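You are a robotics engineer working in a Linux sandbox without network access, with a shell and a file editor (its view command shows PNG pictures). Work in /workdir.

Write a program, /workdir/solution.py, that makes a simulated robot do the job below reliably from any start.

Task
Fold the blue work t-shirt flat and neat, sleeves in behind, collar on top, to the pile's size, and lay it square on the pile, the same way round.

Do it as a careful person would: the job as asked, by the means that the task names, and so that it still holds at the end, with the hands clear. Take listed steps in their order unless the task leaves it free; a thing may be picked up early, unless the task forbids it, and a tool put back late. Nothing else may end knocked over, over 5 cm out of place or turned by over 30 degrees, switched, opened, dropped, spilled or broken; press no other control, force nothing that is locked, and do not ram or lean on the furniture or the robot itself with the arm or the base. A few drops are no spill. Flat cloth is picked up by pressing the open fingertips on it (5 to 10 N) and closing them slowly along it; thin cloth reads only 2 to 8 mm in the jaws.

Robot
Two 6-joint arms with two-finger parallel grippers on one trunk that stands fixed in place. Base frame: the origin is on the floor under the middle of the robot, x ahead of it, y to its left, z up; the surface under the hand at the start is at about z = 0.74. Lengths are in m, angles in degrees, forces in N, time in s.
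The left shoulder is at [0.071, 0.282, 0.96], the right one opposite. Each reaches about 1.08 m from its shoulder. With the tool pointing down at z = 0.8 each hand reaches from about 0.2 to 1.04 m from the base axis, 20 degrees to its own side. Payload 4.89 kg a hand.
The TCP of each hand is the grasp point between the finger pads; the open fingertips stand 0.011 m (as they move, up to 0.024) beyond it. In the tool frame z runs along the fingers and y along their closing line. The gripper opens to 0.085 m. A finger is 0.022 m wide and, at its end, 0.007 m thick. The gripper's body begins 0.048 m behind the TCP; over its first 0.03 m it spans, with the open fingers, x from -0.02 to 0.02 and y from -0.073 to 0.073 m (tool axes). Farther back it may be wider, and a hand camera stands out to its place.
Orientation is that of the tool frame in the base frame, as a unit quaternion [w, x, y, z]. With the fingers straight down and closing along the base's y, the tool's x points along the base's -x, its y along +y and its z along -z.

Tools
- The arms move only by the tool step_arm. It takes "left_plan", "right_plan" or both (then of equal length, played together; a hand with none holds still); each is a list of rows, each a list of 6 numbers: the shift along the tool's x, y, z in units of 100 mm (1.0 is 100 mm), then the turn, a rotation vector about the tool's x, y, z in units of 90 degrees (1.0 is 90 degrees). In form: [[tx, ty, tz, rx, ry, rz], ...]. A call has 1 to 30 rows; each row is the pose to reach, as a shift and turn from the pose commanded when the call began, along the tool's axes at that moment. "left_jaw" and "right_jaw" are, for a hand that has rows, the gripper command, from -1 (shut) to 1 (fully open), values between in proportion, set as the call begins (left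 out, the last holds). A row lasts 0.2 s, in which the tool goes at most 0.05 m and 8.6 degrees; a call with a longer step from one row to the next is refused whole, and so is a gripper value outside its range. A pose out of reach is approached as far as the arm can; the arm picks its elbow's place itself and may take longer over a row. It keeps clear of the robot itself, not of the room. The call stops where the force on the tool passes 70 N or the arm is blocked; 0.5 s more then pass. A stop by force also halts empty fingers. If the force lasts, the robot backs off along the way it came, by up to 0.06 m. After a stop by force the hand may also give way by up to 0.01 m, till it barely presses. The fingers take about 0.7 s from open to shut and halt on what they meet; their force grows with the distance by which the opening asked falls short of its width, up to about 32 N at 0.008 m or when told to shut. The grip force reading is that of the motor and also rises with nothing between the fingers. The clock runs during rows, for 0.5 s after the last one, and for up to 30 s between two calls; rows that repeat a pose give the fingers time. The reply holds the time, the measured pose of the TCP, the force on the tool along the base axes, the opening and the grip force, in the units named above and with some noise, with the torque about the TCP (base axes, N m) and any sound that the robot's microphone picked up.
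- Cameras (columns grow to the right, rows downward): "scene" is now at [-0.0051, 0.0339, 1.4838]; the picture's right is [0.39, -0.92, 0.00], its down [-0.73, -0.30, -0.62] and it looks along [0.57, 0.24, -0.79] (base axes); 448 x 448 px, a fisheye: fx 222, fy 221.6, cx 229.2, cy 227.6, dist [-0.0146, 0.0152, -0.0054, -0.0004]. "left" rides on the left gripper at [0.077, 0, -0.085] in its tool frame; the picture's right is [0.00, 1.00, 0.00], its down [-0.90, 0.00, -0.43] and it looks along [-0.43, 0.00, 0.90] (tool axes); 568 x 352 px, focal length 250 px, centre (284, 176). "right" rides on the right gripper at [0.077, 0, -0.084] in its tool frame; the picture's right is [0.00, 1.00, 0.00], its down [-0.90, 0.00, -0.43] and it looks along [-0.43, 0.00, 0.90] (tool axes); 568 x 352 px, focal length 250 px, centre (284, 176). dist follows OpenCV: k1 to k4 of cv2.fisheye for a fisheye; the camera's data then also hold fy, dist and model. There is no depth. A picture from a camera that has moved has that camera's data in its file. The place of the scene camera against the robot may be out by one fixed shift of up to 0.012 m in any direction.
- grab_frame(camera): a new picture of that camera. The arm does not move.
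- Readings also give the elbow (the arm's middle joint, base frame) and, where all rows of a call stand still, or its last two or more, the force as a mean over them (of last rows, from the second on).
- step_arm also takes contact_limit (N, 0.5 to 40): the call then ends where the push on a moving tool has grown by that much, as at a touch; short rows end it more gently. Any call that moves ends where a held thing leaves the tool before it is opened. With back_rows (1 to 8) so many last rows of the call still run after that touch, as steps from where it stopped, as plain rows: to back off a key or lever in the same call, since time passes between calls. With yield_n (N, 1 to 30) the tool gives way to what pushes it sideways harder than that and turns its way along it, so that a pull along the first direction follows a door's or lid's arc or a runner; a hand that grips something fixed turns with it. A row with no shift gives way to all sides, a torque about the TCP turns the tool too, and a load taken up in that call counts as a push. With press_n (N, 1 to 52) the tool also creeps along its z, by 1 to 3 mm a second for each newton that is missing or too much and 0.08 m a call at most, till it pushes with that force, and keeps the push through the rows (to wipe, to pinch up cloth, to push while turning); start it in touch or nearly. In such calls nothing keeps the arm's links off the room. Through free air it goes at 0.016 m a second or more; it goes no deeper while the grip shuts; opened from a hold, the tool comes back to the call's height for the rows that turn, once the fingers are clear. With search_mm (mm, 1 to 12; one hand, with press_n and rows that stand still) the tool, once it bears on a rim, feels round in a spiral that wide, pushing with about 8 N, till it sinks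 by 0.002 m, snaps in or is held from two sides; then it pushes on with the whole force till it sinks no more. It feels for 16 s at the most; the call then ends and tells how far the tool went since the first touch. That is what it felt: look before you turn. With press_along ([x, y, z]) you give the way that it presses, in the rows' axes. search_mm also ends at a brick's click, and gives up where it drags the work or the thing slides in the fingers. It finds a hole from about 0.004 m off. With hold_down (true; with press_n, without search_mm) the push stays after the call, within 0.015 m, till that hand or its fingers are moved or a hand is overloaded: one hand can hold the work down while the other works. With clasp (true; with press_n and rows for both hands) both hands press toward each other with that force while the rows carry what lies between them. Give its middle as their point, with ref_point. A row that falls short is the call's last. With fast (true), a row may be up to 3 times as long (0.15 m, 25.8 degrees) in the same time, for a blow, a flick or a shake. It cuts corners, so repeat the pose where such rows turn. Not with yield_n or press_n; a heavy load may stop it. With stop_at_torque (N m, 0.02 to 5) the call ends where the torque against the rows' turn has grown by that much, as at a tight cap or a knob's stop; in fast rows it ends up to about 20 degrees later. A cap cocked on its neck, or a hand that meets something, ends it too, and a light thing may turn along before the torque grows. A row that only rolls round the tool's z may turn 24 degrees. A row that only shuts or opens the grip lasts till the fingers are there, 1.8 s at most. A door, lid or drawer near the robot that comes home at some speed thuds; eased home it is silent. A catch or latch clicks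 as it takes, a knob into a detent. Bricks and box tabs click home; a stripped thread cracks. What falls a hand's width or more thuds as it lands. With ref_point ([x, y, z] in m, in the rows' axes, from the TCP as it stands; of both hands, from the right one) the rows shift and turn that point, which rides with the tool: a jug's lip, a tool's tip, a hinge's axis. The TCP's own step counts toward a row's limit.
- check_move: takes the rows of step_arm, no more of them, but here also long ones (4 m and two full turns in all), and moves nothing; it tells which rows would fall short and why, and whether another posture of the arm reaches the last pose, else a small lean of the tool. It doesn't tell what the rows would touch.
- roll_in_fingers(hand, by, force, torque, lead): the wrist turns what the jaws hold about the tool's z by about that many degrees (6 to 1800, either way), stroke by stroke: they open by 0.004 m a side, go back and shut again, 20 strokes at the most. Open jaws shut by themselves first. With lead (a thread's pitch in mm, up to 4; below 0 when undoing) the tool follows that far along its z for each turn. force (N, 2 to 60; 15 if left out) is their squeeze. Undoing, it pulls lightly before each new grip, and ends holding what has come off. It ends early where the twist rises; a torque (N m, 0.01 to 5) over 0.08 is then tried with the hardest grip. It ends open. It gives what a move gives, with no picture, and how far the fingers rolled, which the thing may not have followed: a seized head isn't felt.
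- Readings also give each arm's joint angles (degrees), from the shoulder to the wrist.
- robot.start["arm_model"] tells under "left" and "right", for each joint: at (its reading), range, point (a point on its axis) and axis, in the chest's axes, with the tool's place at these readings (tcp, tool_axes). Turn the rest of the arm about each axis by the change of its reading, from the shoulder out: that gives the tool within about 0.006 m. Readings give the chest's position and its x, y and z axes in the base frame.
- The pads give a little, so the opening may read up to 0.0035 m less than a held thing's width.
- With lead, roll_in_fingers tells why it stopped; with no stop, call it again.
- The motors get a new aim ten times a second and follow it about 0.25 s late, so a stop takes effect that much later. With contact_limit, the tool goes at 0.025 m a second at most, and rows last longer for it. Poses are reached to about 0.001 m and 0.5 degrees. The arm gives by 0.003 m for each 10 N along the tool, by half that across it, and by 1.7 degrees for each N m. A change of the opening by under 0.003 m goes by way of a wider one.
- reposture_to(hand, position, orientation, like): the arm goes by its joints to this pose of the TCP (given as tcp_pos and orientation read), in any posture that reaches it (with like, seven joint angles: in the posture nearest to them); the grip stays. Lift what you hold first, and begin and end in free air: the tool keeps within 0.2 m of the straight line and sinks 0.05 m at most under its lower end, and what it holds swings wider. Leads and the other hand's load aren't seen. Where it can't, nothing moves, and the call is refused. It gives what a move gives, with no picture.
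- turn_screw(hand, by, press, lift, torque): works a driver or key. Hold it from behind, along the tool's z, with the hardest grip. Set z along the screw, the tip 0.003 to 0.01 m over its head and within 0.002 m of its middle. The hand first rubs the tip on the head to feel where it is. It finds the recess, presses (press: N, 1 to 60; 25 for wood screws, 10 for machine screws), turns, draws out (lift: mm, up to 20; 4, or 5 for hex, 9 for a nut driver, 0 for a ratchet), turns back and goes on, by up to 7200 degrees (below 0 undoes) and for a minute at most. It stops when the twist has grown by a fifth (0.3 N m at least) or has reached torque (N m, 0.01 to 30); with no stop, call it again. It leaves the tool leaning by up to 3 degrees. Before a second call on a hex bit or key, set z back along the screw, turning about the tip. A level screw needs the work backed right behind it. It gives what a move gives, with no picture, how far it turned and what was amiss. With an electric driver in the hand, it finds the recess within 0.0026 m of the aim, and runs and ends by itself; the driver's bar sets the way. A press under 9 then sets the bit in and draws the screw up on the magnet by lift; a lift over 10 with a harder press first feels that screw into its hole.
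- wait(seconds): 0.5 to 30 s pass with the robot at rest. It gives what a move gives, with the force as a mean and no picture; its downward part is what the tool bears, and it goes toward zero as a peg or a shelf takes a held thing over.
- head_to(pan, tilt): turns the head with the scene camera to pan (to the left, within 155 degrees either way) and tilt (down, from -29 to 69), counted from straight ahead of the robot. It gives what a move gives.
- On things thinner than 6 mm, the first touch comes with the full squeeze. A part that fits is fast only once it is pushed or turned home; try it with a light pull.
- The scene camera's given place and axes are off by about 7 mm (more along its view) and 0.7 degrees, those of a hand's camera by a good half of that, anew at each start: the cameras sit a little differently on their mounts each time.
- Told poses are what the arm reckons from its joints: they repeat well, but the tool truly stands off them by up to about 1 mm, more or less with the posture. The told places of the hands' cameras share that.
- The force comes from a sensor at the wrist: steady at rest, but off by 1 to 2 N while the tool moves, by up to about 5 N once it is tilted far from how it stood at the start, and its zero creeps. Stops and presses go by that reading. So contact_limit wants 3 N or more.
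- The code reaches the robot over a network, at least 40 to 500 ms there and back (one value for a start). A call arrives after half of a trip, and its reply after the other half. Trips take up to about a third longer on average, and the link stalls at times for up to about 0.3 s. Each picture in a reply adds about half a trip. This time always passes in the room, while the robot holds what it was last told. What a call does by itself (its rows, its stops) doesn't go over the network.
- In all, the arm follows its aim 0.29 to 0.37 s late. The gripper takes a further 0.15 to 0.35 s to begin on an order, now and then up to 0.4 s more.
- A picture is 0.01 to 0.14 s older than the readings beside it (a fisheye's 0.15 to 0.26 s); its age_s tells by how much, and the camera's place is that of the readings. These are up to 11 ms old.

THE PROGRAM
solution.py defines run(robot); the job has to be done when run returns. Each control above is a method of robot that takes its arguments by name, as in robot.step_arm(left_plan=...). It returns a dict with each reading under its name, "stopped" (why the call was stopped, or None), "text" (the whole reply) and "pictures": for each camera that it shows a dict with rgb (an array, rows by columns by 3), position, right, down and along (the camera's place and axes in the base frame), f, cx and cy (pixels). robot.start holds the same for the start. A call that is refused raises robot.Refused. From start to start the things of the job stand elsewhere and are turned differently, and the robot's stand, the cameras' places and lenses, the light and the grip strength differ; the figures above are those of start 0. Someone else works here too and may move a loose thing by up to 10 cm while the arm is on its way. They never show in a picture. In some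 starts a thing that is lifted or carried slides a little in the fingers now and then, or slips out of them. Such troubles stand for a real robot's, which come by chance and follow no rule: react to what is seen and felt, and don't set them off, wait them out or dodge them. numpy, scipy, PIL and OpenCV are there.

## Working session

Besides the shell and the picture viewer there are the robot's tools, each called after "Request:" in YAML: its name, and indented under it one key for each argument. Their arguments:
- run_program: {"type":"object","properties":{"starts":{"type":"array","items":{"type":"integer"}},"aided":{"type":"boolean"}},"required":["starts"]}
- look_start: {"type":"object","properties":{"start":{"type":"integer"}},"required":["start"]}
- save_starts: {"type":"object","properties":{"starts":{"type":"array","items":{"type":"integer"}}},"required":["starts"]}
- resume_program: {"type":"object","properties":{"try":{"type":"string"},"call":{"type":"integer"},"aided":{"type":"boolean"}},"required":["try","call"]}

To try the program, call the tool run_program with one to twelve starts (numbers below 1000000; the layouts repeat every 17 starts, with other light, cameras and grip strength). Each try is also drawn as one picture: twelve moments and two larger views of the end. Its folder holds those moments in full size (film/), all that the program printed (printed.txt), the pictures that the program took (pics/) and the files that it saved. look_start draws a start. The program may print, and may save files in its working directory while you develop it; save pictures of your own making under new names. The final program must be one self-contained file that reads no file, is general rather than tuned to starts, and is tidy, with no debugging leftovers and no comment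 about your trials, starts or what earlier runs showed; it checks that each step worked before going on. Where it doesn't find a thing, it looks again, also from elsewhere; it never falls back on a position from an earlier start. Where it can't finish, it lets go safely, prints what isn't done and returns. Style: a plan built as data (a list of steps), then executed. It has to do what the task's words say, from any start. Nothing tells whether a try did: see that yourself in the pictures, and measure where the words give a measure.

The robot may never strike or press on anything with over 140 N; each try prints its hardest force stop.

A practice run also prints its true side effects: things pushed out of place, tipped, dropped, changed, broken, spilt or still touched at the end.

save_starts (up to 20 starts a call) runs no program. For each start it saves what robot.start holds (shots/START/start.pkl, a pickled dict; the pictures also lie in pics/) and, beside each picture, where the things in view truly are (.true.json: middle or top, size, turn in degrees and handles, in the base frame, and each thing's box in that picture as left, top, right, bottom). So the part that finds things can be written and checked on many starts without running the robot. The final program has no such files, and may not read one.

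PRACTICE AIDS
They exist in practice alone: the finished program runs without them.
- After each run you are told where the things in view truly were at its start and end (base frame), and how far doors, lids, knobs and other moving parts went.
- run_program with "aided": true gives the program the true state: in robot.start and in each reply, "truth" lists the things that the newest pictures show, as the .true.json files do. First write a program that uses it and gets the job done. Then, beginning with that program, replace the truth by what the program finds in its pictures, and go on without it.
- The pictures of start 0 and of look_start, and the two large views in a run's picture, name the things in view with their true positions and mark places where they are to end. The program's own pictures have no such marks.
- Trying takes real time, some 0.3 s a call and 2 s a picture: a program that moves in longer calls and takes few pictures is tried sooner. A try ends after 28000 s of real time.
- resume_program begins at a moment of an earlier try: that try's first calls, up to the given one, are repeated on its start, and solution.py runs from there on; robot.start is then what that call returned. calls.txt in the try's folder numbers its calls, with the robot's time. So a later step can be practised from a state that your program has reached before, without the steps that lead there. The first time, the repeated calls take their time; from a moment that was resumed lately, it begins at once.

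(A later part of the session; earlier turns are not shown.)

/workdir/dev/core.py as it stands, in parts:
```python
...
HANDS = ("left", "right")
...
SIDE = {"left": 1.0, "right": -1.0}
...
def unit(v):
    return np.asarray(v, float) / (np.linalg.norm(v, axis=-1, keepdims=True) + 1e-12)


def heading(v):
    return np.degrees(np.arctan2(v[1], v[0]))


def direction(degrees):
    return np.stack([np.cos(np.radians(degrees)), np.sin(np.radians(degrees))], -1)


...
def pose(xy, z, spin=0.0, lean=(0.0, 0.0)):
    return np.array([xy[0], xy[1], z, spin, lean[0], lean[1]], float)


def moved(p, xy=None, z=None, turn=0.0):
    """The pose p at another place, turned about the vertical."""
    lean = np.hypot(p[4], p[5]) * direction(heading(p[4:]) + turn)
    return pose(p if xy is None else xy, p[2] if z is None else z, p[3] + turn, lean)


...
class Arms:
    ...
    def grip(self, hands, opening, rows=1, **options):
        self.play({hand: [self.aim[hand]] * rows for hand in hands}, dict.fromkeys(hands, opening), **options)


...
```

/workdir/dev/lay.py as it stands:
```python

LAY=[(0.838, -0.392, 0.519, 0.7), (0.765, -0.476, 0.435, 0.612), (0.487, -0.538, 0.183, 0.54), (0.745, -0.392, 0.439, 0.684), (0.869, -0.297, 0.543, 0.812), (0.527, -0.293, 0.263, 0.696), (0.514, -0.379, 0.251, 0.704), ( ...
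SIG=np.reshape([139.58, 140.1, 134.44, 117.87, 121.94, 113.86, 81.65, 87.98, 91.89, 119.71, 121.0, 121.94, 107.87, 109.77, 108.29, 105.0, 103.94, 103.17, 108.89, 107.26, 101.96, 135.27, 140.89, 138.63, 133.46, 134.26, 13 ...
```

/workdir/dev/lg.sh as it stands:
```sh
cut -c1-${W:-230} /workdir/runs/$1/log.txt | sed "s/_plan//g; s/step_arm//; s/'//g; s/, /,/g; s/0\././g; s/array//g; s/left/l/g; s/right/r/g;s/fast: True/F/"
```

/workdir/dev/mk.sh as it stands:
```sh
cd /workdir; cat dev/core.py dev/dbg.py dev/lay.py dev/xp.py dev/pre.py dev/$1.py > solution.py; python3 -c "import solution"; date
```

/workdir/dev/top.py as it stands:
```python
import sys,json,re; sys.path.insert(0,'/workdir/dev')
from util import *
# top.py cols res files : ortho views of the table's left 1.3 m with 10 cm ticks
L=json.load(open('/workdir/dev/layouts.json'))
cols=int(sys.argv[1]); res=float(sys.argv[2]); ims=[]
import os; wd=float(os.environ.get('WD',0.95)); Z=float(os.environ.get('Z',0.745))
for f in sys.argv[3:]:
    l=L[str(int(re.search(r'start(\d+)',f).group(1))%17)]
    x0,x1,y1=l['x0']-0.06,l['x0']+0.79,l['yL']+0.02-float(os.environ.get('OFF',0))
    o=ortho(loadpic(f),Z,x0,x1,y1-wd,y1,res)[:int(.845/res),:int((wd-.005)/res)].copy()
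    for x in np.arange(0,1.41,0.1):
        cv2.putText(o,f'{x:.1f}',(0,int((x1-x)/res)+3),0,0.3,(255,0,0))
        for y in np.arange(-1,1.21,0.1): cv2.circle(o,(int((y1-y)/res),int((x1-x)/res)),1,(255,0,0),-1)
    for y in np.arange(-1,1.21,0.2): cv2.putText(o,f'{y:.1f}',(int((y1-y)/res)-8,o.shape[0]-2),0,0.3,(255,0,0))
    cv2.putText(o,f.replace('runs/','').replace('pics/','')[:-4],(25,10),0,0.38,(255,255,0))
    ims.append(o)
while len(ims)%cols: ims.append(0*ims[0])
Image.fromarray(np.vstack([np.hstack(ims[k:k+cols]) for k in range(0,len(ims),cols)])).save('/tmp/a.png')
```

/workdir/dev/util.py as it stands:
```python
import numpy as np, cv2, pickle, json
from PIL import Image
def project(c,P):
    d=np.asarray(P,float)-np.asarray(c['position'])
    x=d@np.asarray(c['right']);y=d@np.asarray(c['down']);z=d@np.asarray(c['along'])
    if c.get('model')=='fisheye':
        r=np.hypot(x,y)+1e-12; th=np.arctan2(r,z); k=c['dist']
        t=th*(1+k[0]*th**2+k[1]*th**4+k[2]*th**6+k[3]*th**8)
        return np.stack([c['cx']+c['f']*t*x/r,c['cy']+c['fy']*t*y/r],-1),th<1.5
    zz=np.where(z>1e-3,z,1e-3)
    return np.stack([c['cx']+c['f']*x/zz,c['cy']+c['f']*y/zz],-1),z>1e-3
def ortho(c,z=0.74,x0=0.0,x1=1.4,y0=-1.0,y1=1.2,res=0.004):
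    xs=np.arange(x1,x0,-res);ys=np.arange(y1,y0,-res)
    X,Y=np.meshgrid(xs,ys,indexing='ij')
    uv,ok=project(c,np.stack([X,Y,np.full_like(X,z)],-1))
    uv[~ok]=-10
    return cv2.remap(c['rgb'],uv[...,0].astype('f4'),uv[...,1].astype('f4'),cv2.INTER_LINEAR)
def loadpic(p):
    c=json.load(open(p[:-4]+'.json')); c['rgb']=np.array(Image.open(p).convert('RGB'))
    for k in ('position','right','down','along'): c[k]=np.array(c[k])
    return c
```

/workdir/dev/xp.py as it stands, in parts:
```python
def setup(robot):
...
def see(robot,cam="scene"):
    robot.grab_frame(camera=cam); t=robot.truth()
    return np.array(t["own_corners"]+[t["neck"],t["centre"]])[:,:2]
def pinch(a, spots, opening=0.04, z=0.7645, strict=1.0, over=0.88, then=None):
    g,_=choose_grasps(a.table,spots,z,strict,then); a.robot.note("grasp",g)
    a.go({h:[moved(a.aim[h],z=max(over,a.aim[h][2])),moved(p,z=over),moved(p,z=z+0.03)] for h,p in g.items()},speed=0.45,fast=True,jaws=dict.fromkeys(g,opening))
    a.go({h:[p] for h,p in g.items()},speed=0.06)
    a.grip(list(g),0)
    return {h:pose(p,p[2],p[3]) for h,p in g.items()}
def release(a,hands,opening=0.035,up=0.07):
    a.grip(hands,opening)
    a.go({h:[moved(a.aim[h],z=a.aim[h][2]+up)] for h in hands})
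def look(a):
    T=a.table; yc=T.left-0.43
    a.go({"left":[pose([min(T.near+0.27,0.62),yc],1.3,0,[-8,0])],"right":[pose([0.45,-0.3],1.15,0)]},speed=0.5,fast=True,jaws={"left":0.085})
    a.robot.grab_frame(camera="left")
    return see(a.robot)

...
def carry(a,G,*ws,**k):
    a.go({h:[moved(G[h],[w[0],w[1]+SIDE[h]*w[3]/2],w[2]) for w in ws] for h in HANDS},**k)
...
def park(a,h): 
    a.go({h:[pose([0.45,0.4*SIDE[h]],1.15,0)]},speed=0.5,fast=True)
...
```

View /tmp/a.png

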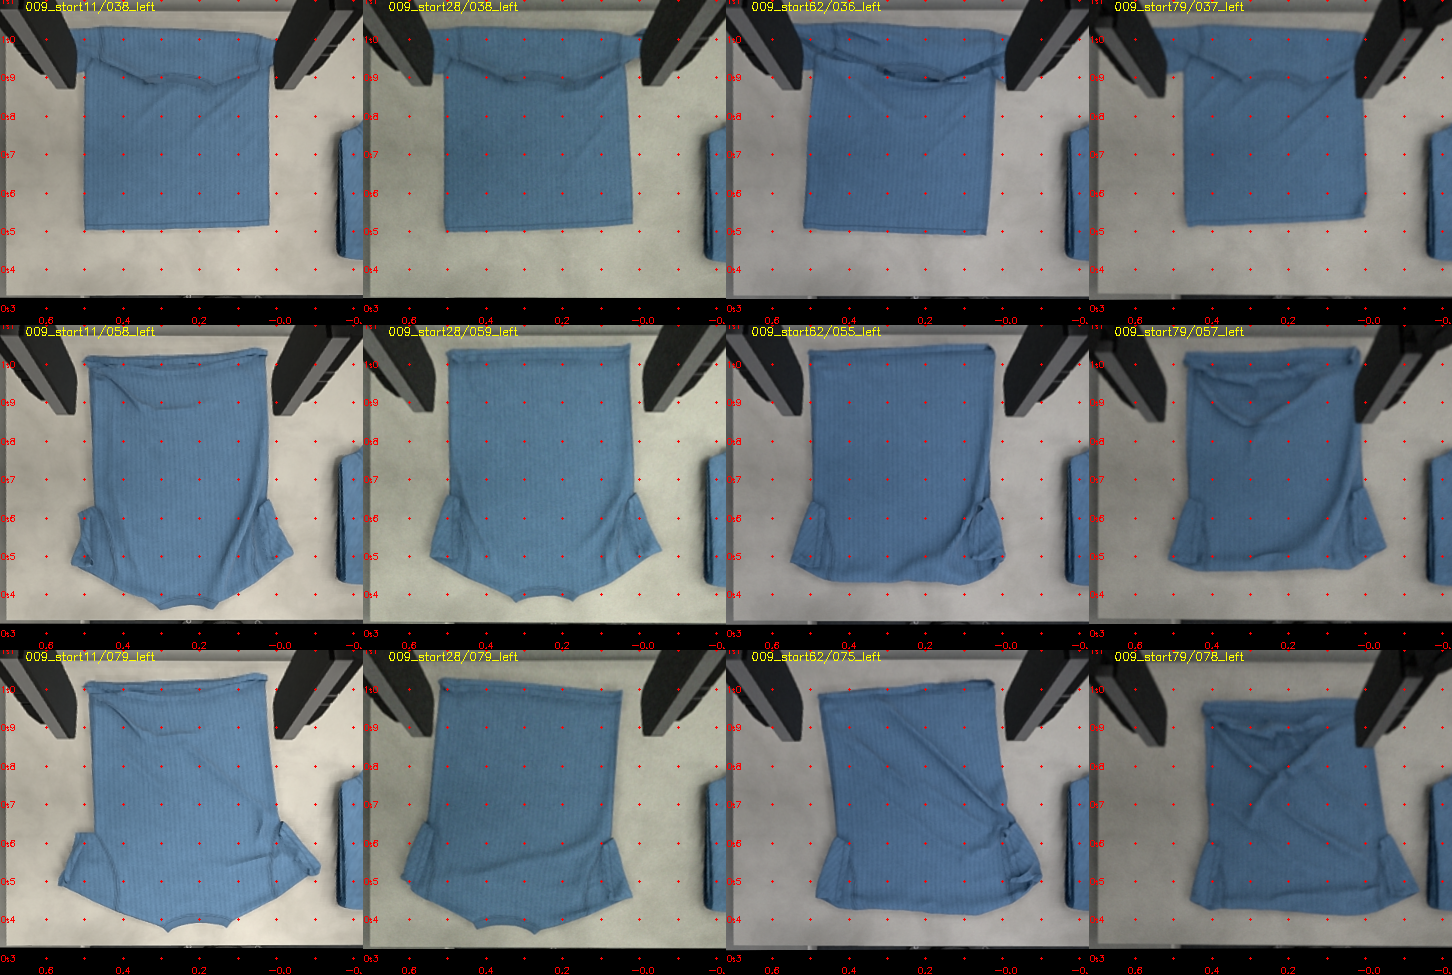

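```bash
cd /workdir
sh dev/lg.sh 009_start28 | grep -n "camera: l" | cut -c1-200; sed -n '46,50p' runs/009_start28/calls.txt
cat >> dev/xp.py <<'EOF'
def flip(a,h,p,q,closing,top,strict=1.0):
    G=pinch(a,{h:(p,closing)},then={h:[[*q,0.78]]},strict=strict,over=0.86)[h]
    a.go({h:[moved(G,p+(q-p)*f,0.768+top*z) for f,z in ((0.1,0.5),(0.3,0.87),(0.5,1),(0.75,0.8),(0.95,0.35),(1,0.1))]},speed=0.15)
    a.robot.grab_frame(camera="scene")
    release(a,[h])
def look_pile(a):
    p=np.array(a.pile["centre"][:2])
    a.go({"left":[pose([0.5,0.35],1.15,0)],"right":[pose(p-[0.05,0],1.12,0,[-10,0])]},speed=0.5,fast=True,jaws={"right":0.085})
    a.robot.grab_frame(camera="right"); see(a.robot)
def frame(K):
    mid=(K[0]+K[1])/2; u=unit(K[4]-mid); s=np.array([u[1],-u[0]])
    return (lambda l,w: mid+l*u+w*s),heading(-u)
def onpile(a,G,h,s,z,w):
    yaw=a.pile["yaw"]+90
    return moved(G[h],np.array(a.pile["centre"][:2])+s*direction(yaw)+SIDE[h]*w/2*direction(yaw+90),z,yaw)
EOF
cat > dev/e7.py <<'EOF'

def main(robot):
    robot,a=setup(robot); T=a.table
    K=see(robot); P,yaw=frame(K)
    flip(a,"left",P(0.50,0.28),P(0.50,0.01),yaw+0,0.12)
    flip(a,"left",P(0.02,0.225),P(0.02,0.065),yaw+0,0.075)
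    flip(a,"left",P(0.02,-0.225),P(0.02,-0.065),yaw+90,0.075)
    flip(a,"left",P(0.50,-0.28),P(0.50,-0.01),yaw+90,0.12)
    K=look(a); P,yaw=frame(K)
    G=pinch(a,{h:(P(0.59,SIDE[h]*0.128),yaw+90) for h in HANDS},z=0.766)
    y=P(0.6,0)[1]; w=0.25
    carry(a,G,(0.5,y,0.95,w),(0.6,y,1.15,w)); see(robot)
    carry(a,G,(0.8,y,1.38,w),(0.72,y-0.1,1.45,w)); see(robot)
    def go(*ws,**k): a.go({h:[onpile(a,G,h,s,z,w) for s,z in ws] for h in HANDS},**k)
    go((0.12,1.44),rest=5,speed=0.18); see(robot)
    go((-0.17,1.14)); see(robot)
    go((0.10,0.85),(0.126,0.815)); see(robot)
    release(a,HANDS)
    look_pile(a)
EOF
sh dev/mk.sh e7
```

```text
33:30 [529r 73.9s] grab_frame {camera: l} taken ([[.498,.509,.742],[.523,.023,.743],[.999,-.075,.754],[.999,.618,.755]],[.892,.269,.746],.75,.772)
51:47 [709r 105.8s] grab_frame {camera: l} taken ([[.994,.487,.754],[1.014,.04,.752],[.506,-.012,.755],[.498,.497,.756]],[.4,.253,.742],.88,.769)
70:64 [793r 135.3s] grab_frame {camera: l} taken ([[.987,.51,.756],[.96,.062,.751],[.455,.063,.755],[.495,.592,.77]],[.388,.353,.742],.86,.77)
46 105.8 s step_arm
47 106.1 s grab_frame
48 106.5 s grab_frame
49 107.9 s step_arm
50 110.3 s step_arm
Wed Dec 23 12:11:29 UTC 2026
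```

Request:
resume_program:
  try: "009_start28"
  call: 48
  aided: true

```text
start 28: the program ran to its end; ended at 194 s after 50 calls; force stops 0; side effects: none; picture: runs/010_start28/film.png
truly, at the start (base frame, m): blue work t-shirt middle [0.564, 0.065, 0.781], its own corners (two of the hem, then the upper outer ends) [[0.436, 0.127, 0.742], [0.567, 0.083, 0.741], [0.469, 0.001, 0.743], [0.506, 0.153, 0.741]], the middle of its top edge [0.701, 0.038, 0.749], 13% lying open; folded work t-shirt middle [0.608, -0.291, 0.769], turned -89.0 degrees; folded work t-shirt middle [0.614, -0.299, 0.749], turned -92.0 degrees
truly, at the end (base frame, m): blue work t-shirt middle [0.712, 0.226, 0.749], its own corners (two of the hem, then the upper outer ends) [[0.942, 0.303, 0.77], [0.999, 0.209, 0.757], [0.546, -0.019, 0.755], [0.538, 0.225, 0.759]], the middle of its top edge [0.409, 0.244, 0.742], 56% lying open; folded work t-shirt middle [0.608, -0.291, 0.769], turned -89.0 degrees; folded work t-shirt middle [0.614, -0.299, 0.749], turned -92.0 degrees
```

```bash
cd /workdir; rm /tmp/a.png; R=010_start28; sh dev/lg.sh $R | grep -E "jaw: -1|scene" | cut -c1-170; cat > dev/crop.py <<'EOF'
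import sys,json,re,os; sys.path.insert(0,'/workdir/dev')
from util import *
# crop.py cols height files: scene pictures cropped round the table, hand pictures whole
cols=int(sys.argv[1]); H=int(sys.argv[2]); ims=[]; W=int(H*1.3)
b=[int(v) for v in os.environ.get('B','90,40,390,290').split(',')]
for f in sys.argv[3:]:
    o=np.array(Image.open(f).convert('RGB'))
    o=o[b[1]:b[3],b[0]:b[2]] if 'scene' in f else o[:,55:-55]
    o=cv2.resize(o,(W,H),interpolation=cv2.INTER_CUBIC)
    cv2.putText(o,f.replace('runs/','').replace('pics/','')[:-4],(2,10),0,0.38,(255,0,0)); ims.append(o)
while len(ims)%cols: ims.append(0*ims[0])
Image.fromarray(np.vstack([np.hstack(ims[k:k+cols]) for k in range(0,len(ims),cols)])).save('/tmp/a.png')
EOF
python3 dev/crop.py 4 280 $(ls runs/$R/pics/*.png | tail -13 | head -12)
```

```text
1 [1r 106.5s] grab_frame {camera: scene} taken ([[.994,.487,.754],[1.014,.04,.752],[.506,-.012,.755],[.498,.497,.756]],[.4,.253,.742],.88,.769)
4 [21r 112.8s]  {l: 1,l_jaw: -1.0} l:[.5,.536,.768] F[2.0,.1,5.7] w.0033 
6 [46r 116.3s] grab_frame {camera: scene} taken ([[.945,.473,.763],[1.013,.042,.752],[.506,-.012,.755],[.516,.222,.764]],[.4,.253,.742],.72,.782)
11 [83r 125.5s]  {l: 1,l_jaw: -1.0} l:[.98,.491,.768] F[-1.4,.3,5.5] w.0024 
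13 [111r 128.9s] grab_frame {camera: scene} taken ([[.969,.323,.755],[1.013,.042,.752],[.506,-.012,.755],[.537,.225,.759]],[.4,.253,.742],.66,.791)
18 [156r 138.0s]  {l: 1,l_jaw: -1.0} l:[.99,.042,.769] F[-1.0,3.4,7.7] w.0033 
20 [179r 14.7s] grab_frame {camera: scene} taken ([[.942,.303,.77],[1.002,.203,.756],[.539,-.006,.755],[.538,.225,.758]],[.403,.252,.742],.55,.787)
25 [227r 15.9s]  {l: 1,l_jaw: -1.0} l:[.511,-.024,.766] F[-.2,1.5,3.7] w.0 
27 [241r 154.5s] grab_frame {camera: scene} taken ([[.942,.303,.77],[.999,.209,.757],[.546,-.019,.755],[.539,.224,.758]],[.409,.244,.742],.56,.787)
32 [265r 159.9s] grab_frame {camera: scene} taken ([[.942,.303,.77],[.999,.209,.757],[.546,-.019,.755],[.538,.225,.759]],[.409,.244,.742],.56,.787)
35 [268r 166.5s]  {l: 1,l_jaw: -1.0,r: 1,r_jaw: -1.0} l:[.379,.372,.766] F[.0,-.2,.0] w.0 r:[.383,.113,.765] F[-.4,-.2,.1] w.0 
37 [271r 169.5s] grab_frame {camera: scene} taken ([[.942,.303,.77],[.999,.209,.757],[.546,-.019,.755],[.538,.225,.759]],[.409,.244,.742],.56,.787)
39 [274r 173.4s] grab_frame {camera: scene} taken ([[.942,.303,.77],[.999,.209,.757],[.546,-.019,.755],[.538,.225,.759]],[.409,.244,.742],.56,.787)
41 [279r 178.3s] grab_frame {camera: scene} taken ([[.942,.303,.77],[.999,.209,.757],[.546,-.019,.755],[.538,.225,.759]],[.409,.244,.742],.56,.787)
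43 [281r 181.4s] grab_frame {camera: scene} taken ([[.942,.303,.77],[.999,.209,.757],[.546,-.019,.755],[.538,.225,.759]],[.409,.244,.742],.56,.787)
45 [285r 185.7s] grab_frame {camera: scene} taken ([[.942,.303,.77],[.999,.209,.757],[.546,-.019,.755],[.538,.225,.759]],[.409,.244,.742],.56,.787)
50 [290r 192.6s] grab_frame {camera: scene} taken ([[.942,.303,.77],[.999,.209,.757],[.546,-.019,.755],[.538,.225,.759]],[.409,.244,.742],.56,.787)
```

View /tmp/a.png

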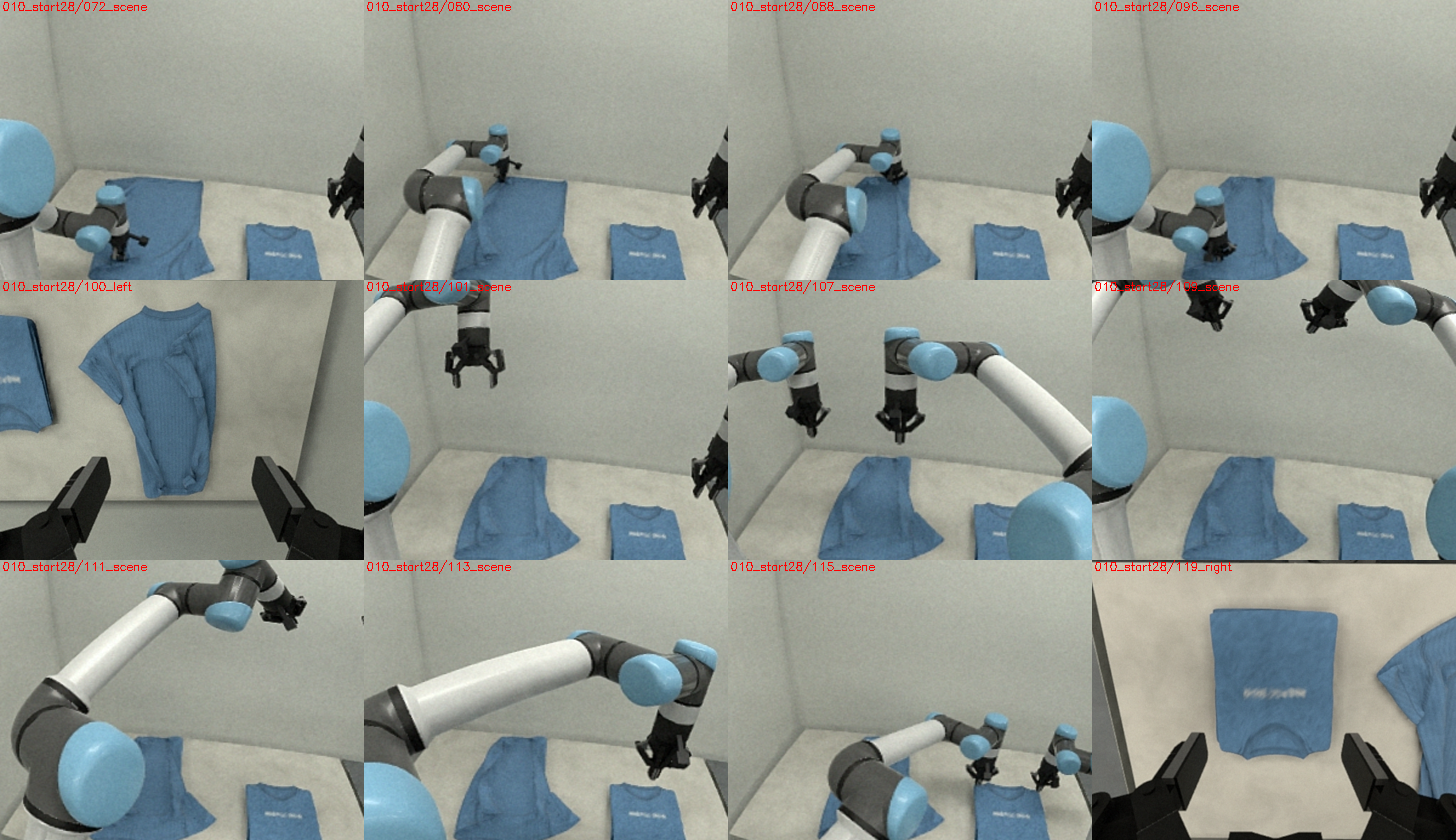

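```bash
cd /workdir; rm /tmp/a.png; WD=0.75 OFF=0.08 python3 dev/top.py 2 0.0013 runs/009_start28/pics/059_left.png runs/010_start28/pics/100_left.png
```

```text
(no output)
```

View /tmp/a.png

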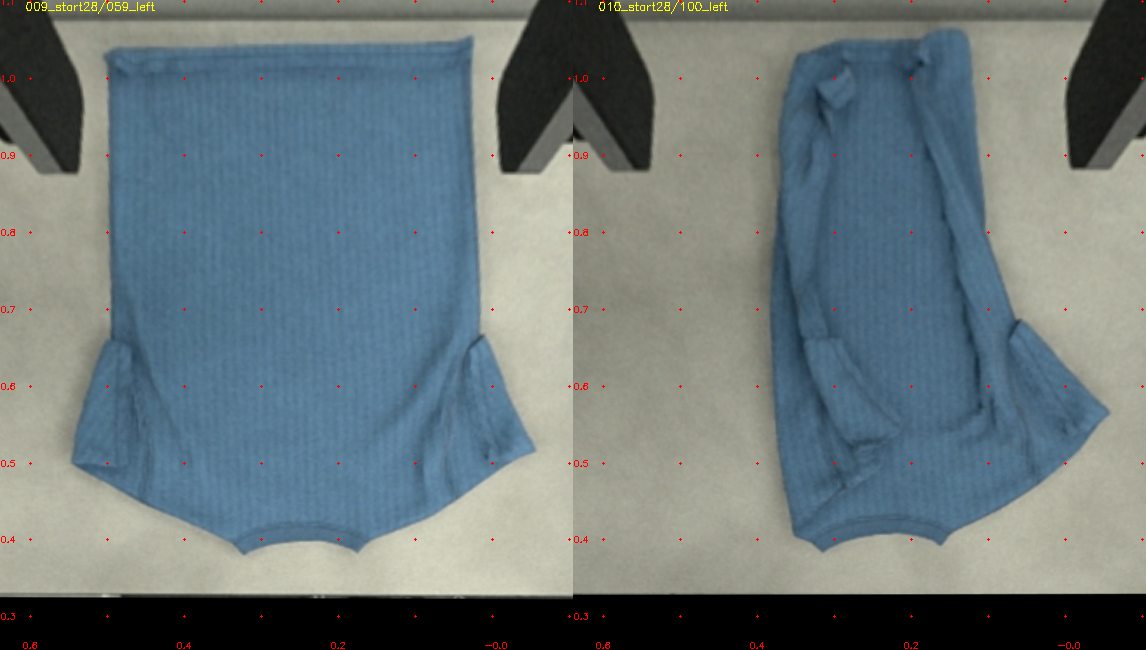

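```bash
cd /workdir
cat >> dev/xp.py <<'EOF'
def flip2(a,jobs,closing,roll=40,opening=0.035,strict=1.0):
    G=pinch(a,{h:(np.array(p),closing) for h,(p,q) in jobs.items()},opening=opening,then={h:[[*q,0.78]] for h,(p,q) in jobs.items()},strict=strict,over=0.86)
    W={}
    for h,(p,q) in jobs.items():
        p=np.array(p);q=np.array(q); r=np.linalg.norm(q-p)/2+0.008
        W[h]=[pose(p+(q-p)*(1-np.cos(t))/2,0.767+r*np.sin(t)*0.95+0.008*t/np.pi,G[h][3],-unit(q-p)*roll*max(0,t/np.pi*1.5-0.5)) for t in np.radians([30,60,90,120,150,180])]
    a.go(W,speed=0.15)
    a.robot.grab_frame(camera="scene")
    a.grip(list(jobs),0.025)
    a.go({h:[moved(a.aim[h],a.aim[h][:2]+0.04*unit(np.subtract(q,p)),0.82)] for h,(p,q) in jobs.items()})
EOF
cat > dev/e8.py <<'EOF'

def main(robot):
    robot,a=setup(robot); T=a.table
    flip2(a,{"left":([1.005,0.037],[1.005,0.164]),"right":([0.535,-0.033],[0.53,0.234])},90,strict=3)
    a.go({"right":[moved(a.aim["right"],[0.5,0],0.95)]}); park(a,"right")
    flip2(a,{"left":([0.525,0.525],[0.52,0.298])},90,strict=3)
    K=see(robot)
    flip2(a,{"left":(K[0]+[-0.01,-0.005],[0.995,0.338])},90,strict=3)
    K=look(a)
    G=pinch(a,{h:(K[4]+[0.045,SIDE[h]*0.122],90) for h in HANDS},z=0.766)
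    y=K[4][1]; w=0.245
    carry(a,G,(0.5,y,0.95,w),(0.6,y,1.15,w)); see(robot)
    carry(a,G,(0.8,y,1.38,w),(0.72,y-0.1,1.45,w)); see(robot)
    def go(*ws,**k): a.go({h:[onpile(a,G,h,s,z,w) for s,z in ws] for h in HANDS},**k)
    go((0.12,1.44),rest=5,speed=0.18); see(robot)
    go((-0.17,1.14)); see(robot)
    go((0.10,0.85),(0.126,0.815)); see(robot)
    release(a,HANDS)
    look_pile(a)
EOF
sh dev/mk.sh e8
```

```text
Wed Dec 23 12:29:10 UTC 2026
```

Request:
resume_program:
  try: "009_start28"
  call: 48
  aided: true

```text
start 28: the program ran to its end; ended at 116 s after 4 calls; force stops 0; side effects: work tee is still touched; picture: runs/011_start28/film.png
truly, at the start (base frame, m): blue work t-shirt middle [0.564, 0.065, 0.781], its own corners (two of the hem, then the upper outer ends) [[0.436, 0.127, 0.742], [0.567, 0.083, 0.741], [0.469, 0.001, 0.743], [0.506, 0.153, 0.741]], the middle of its top edge [0.701, 0.038, 0.749], 13% lying open; folded work t-shirt middle [0.608, -0.291, 0.769], turned -89.0 degrees; folded work t-shirt middle [0.614, -0.299, 0.749], turned -92.0 degrees
truly, at the end (base frame, m): blue work t-shirt middle [0.708, 0.275, 0.757], its own corners (two of the hem, then the upper outer ends) [[0.996, 0.486, 0.755], [1.011, 0.109, 0.811], [0.502, 0.121, 0.872], [0.498, 0.497, 0.756]], the middle of its top edge [0.401, 0.253, 0.742], 75% lying open; folded work t-shirt middle [0.608, -0.291, 0.769], turned -89.0 degrees; folded work t-shirt middle [0.614, -0.299, 0.749], turned -92.0 degrees
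FAIL Trouble('the left hand fell short of its aim') [310, 393, 358, 200]
```

```bash
cd /workdir; rm /tmp/a.png; R=011_start28; sh dev/lg.sh $R | grep -E "jaw: -1|scene" | cut -c1-170 | sed 's/grab_frame {camera: scene} taken//'; B=80,70,400,320 python3 dev/crop.py 4 280 $(ls runs/$R/pics/*.png | tail -12)
```

```text
3 [27r 112.7s]  {l: 1,l_jaw: -1.0,r: 1,r_jaw: -1.0} l:[1.007,.042,.77] F[-.5,4.4,7.1] w.0024 r:[.535,-.033,.768] F[.5,2.4,8.1] w.0035 
```

View /tmp/a.png

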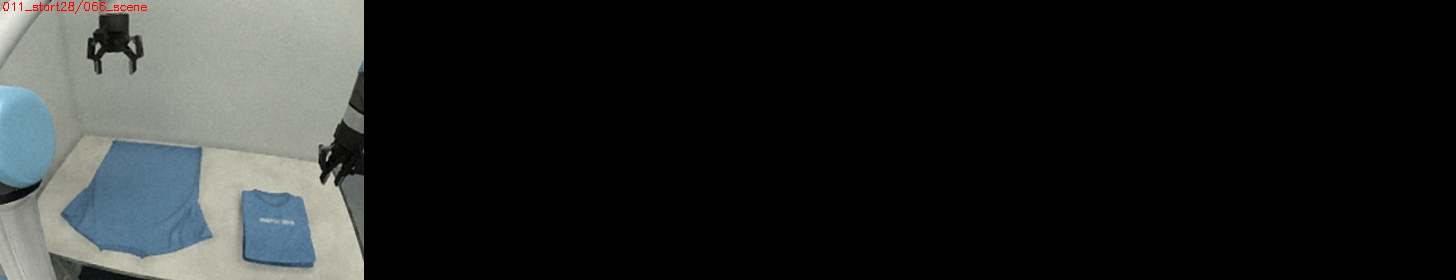

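```bash
cd /workdir; ls; ls dev; W=600 sh dev/lg.sh 011_start28 | tail -3
```

```text
dev
pics
runs
shots
solution.py
start0
base.py
core.py
crop.py
dbg.py
e1.py
e2.py
e3.py
e4.py
e5.py
e6.py
e7.py
e8.py
lay.py
layouts.json
lg.sh
mk.sh
mont.py
pre.py
top.py
util.py
xp.py
2 [11r 11.7s]  {l: 3,r: 3} l:[1.006,.039,.769] F[-.6,.7,5.4] w.0348 r:[.535,-.034,.767] F[-.4,-.2,6.6] w.0352 
3 [27r 112.7s]  {l: 1,l_jaw: -1.0,r: 1,r_jaw: -1.0} l:[1.007,.042,.77] F[-.5,4.4,7.1] w.0024 r:[.535,-.033,.768] F[.5,2.4,8.1] w.0035 
4 [48r 115.4s]  {l: 15,r: 15} l:[1.006,.12,.835] F[.1,.3,-.7] w.0024 r:[.532,.121,.898] F[.0,.0,.2] w.0033 r hand out of reach,approached as far as the arm can: row 9 (row 9: the arm would meet the other arm; short by .012 m and 2.0 degrees) 
```

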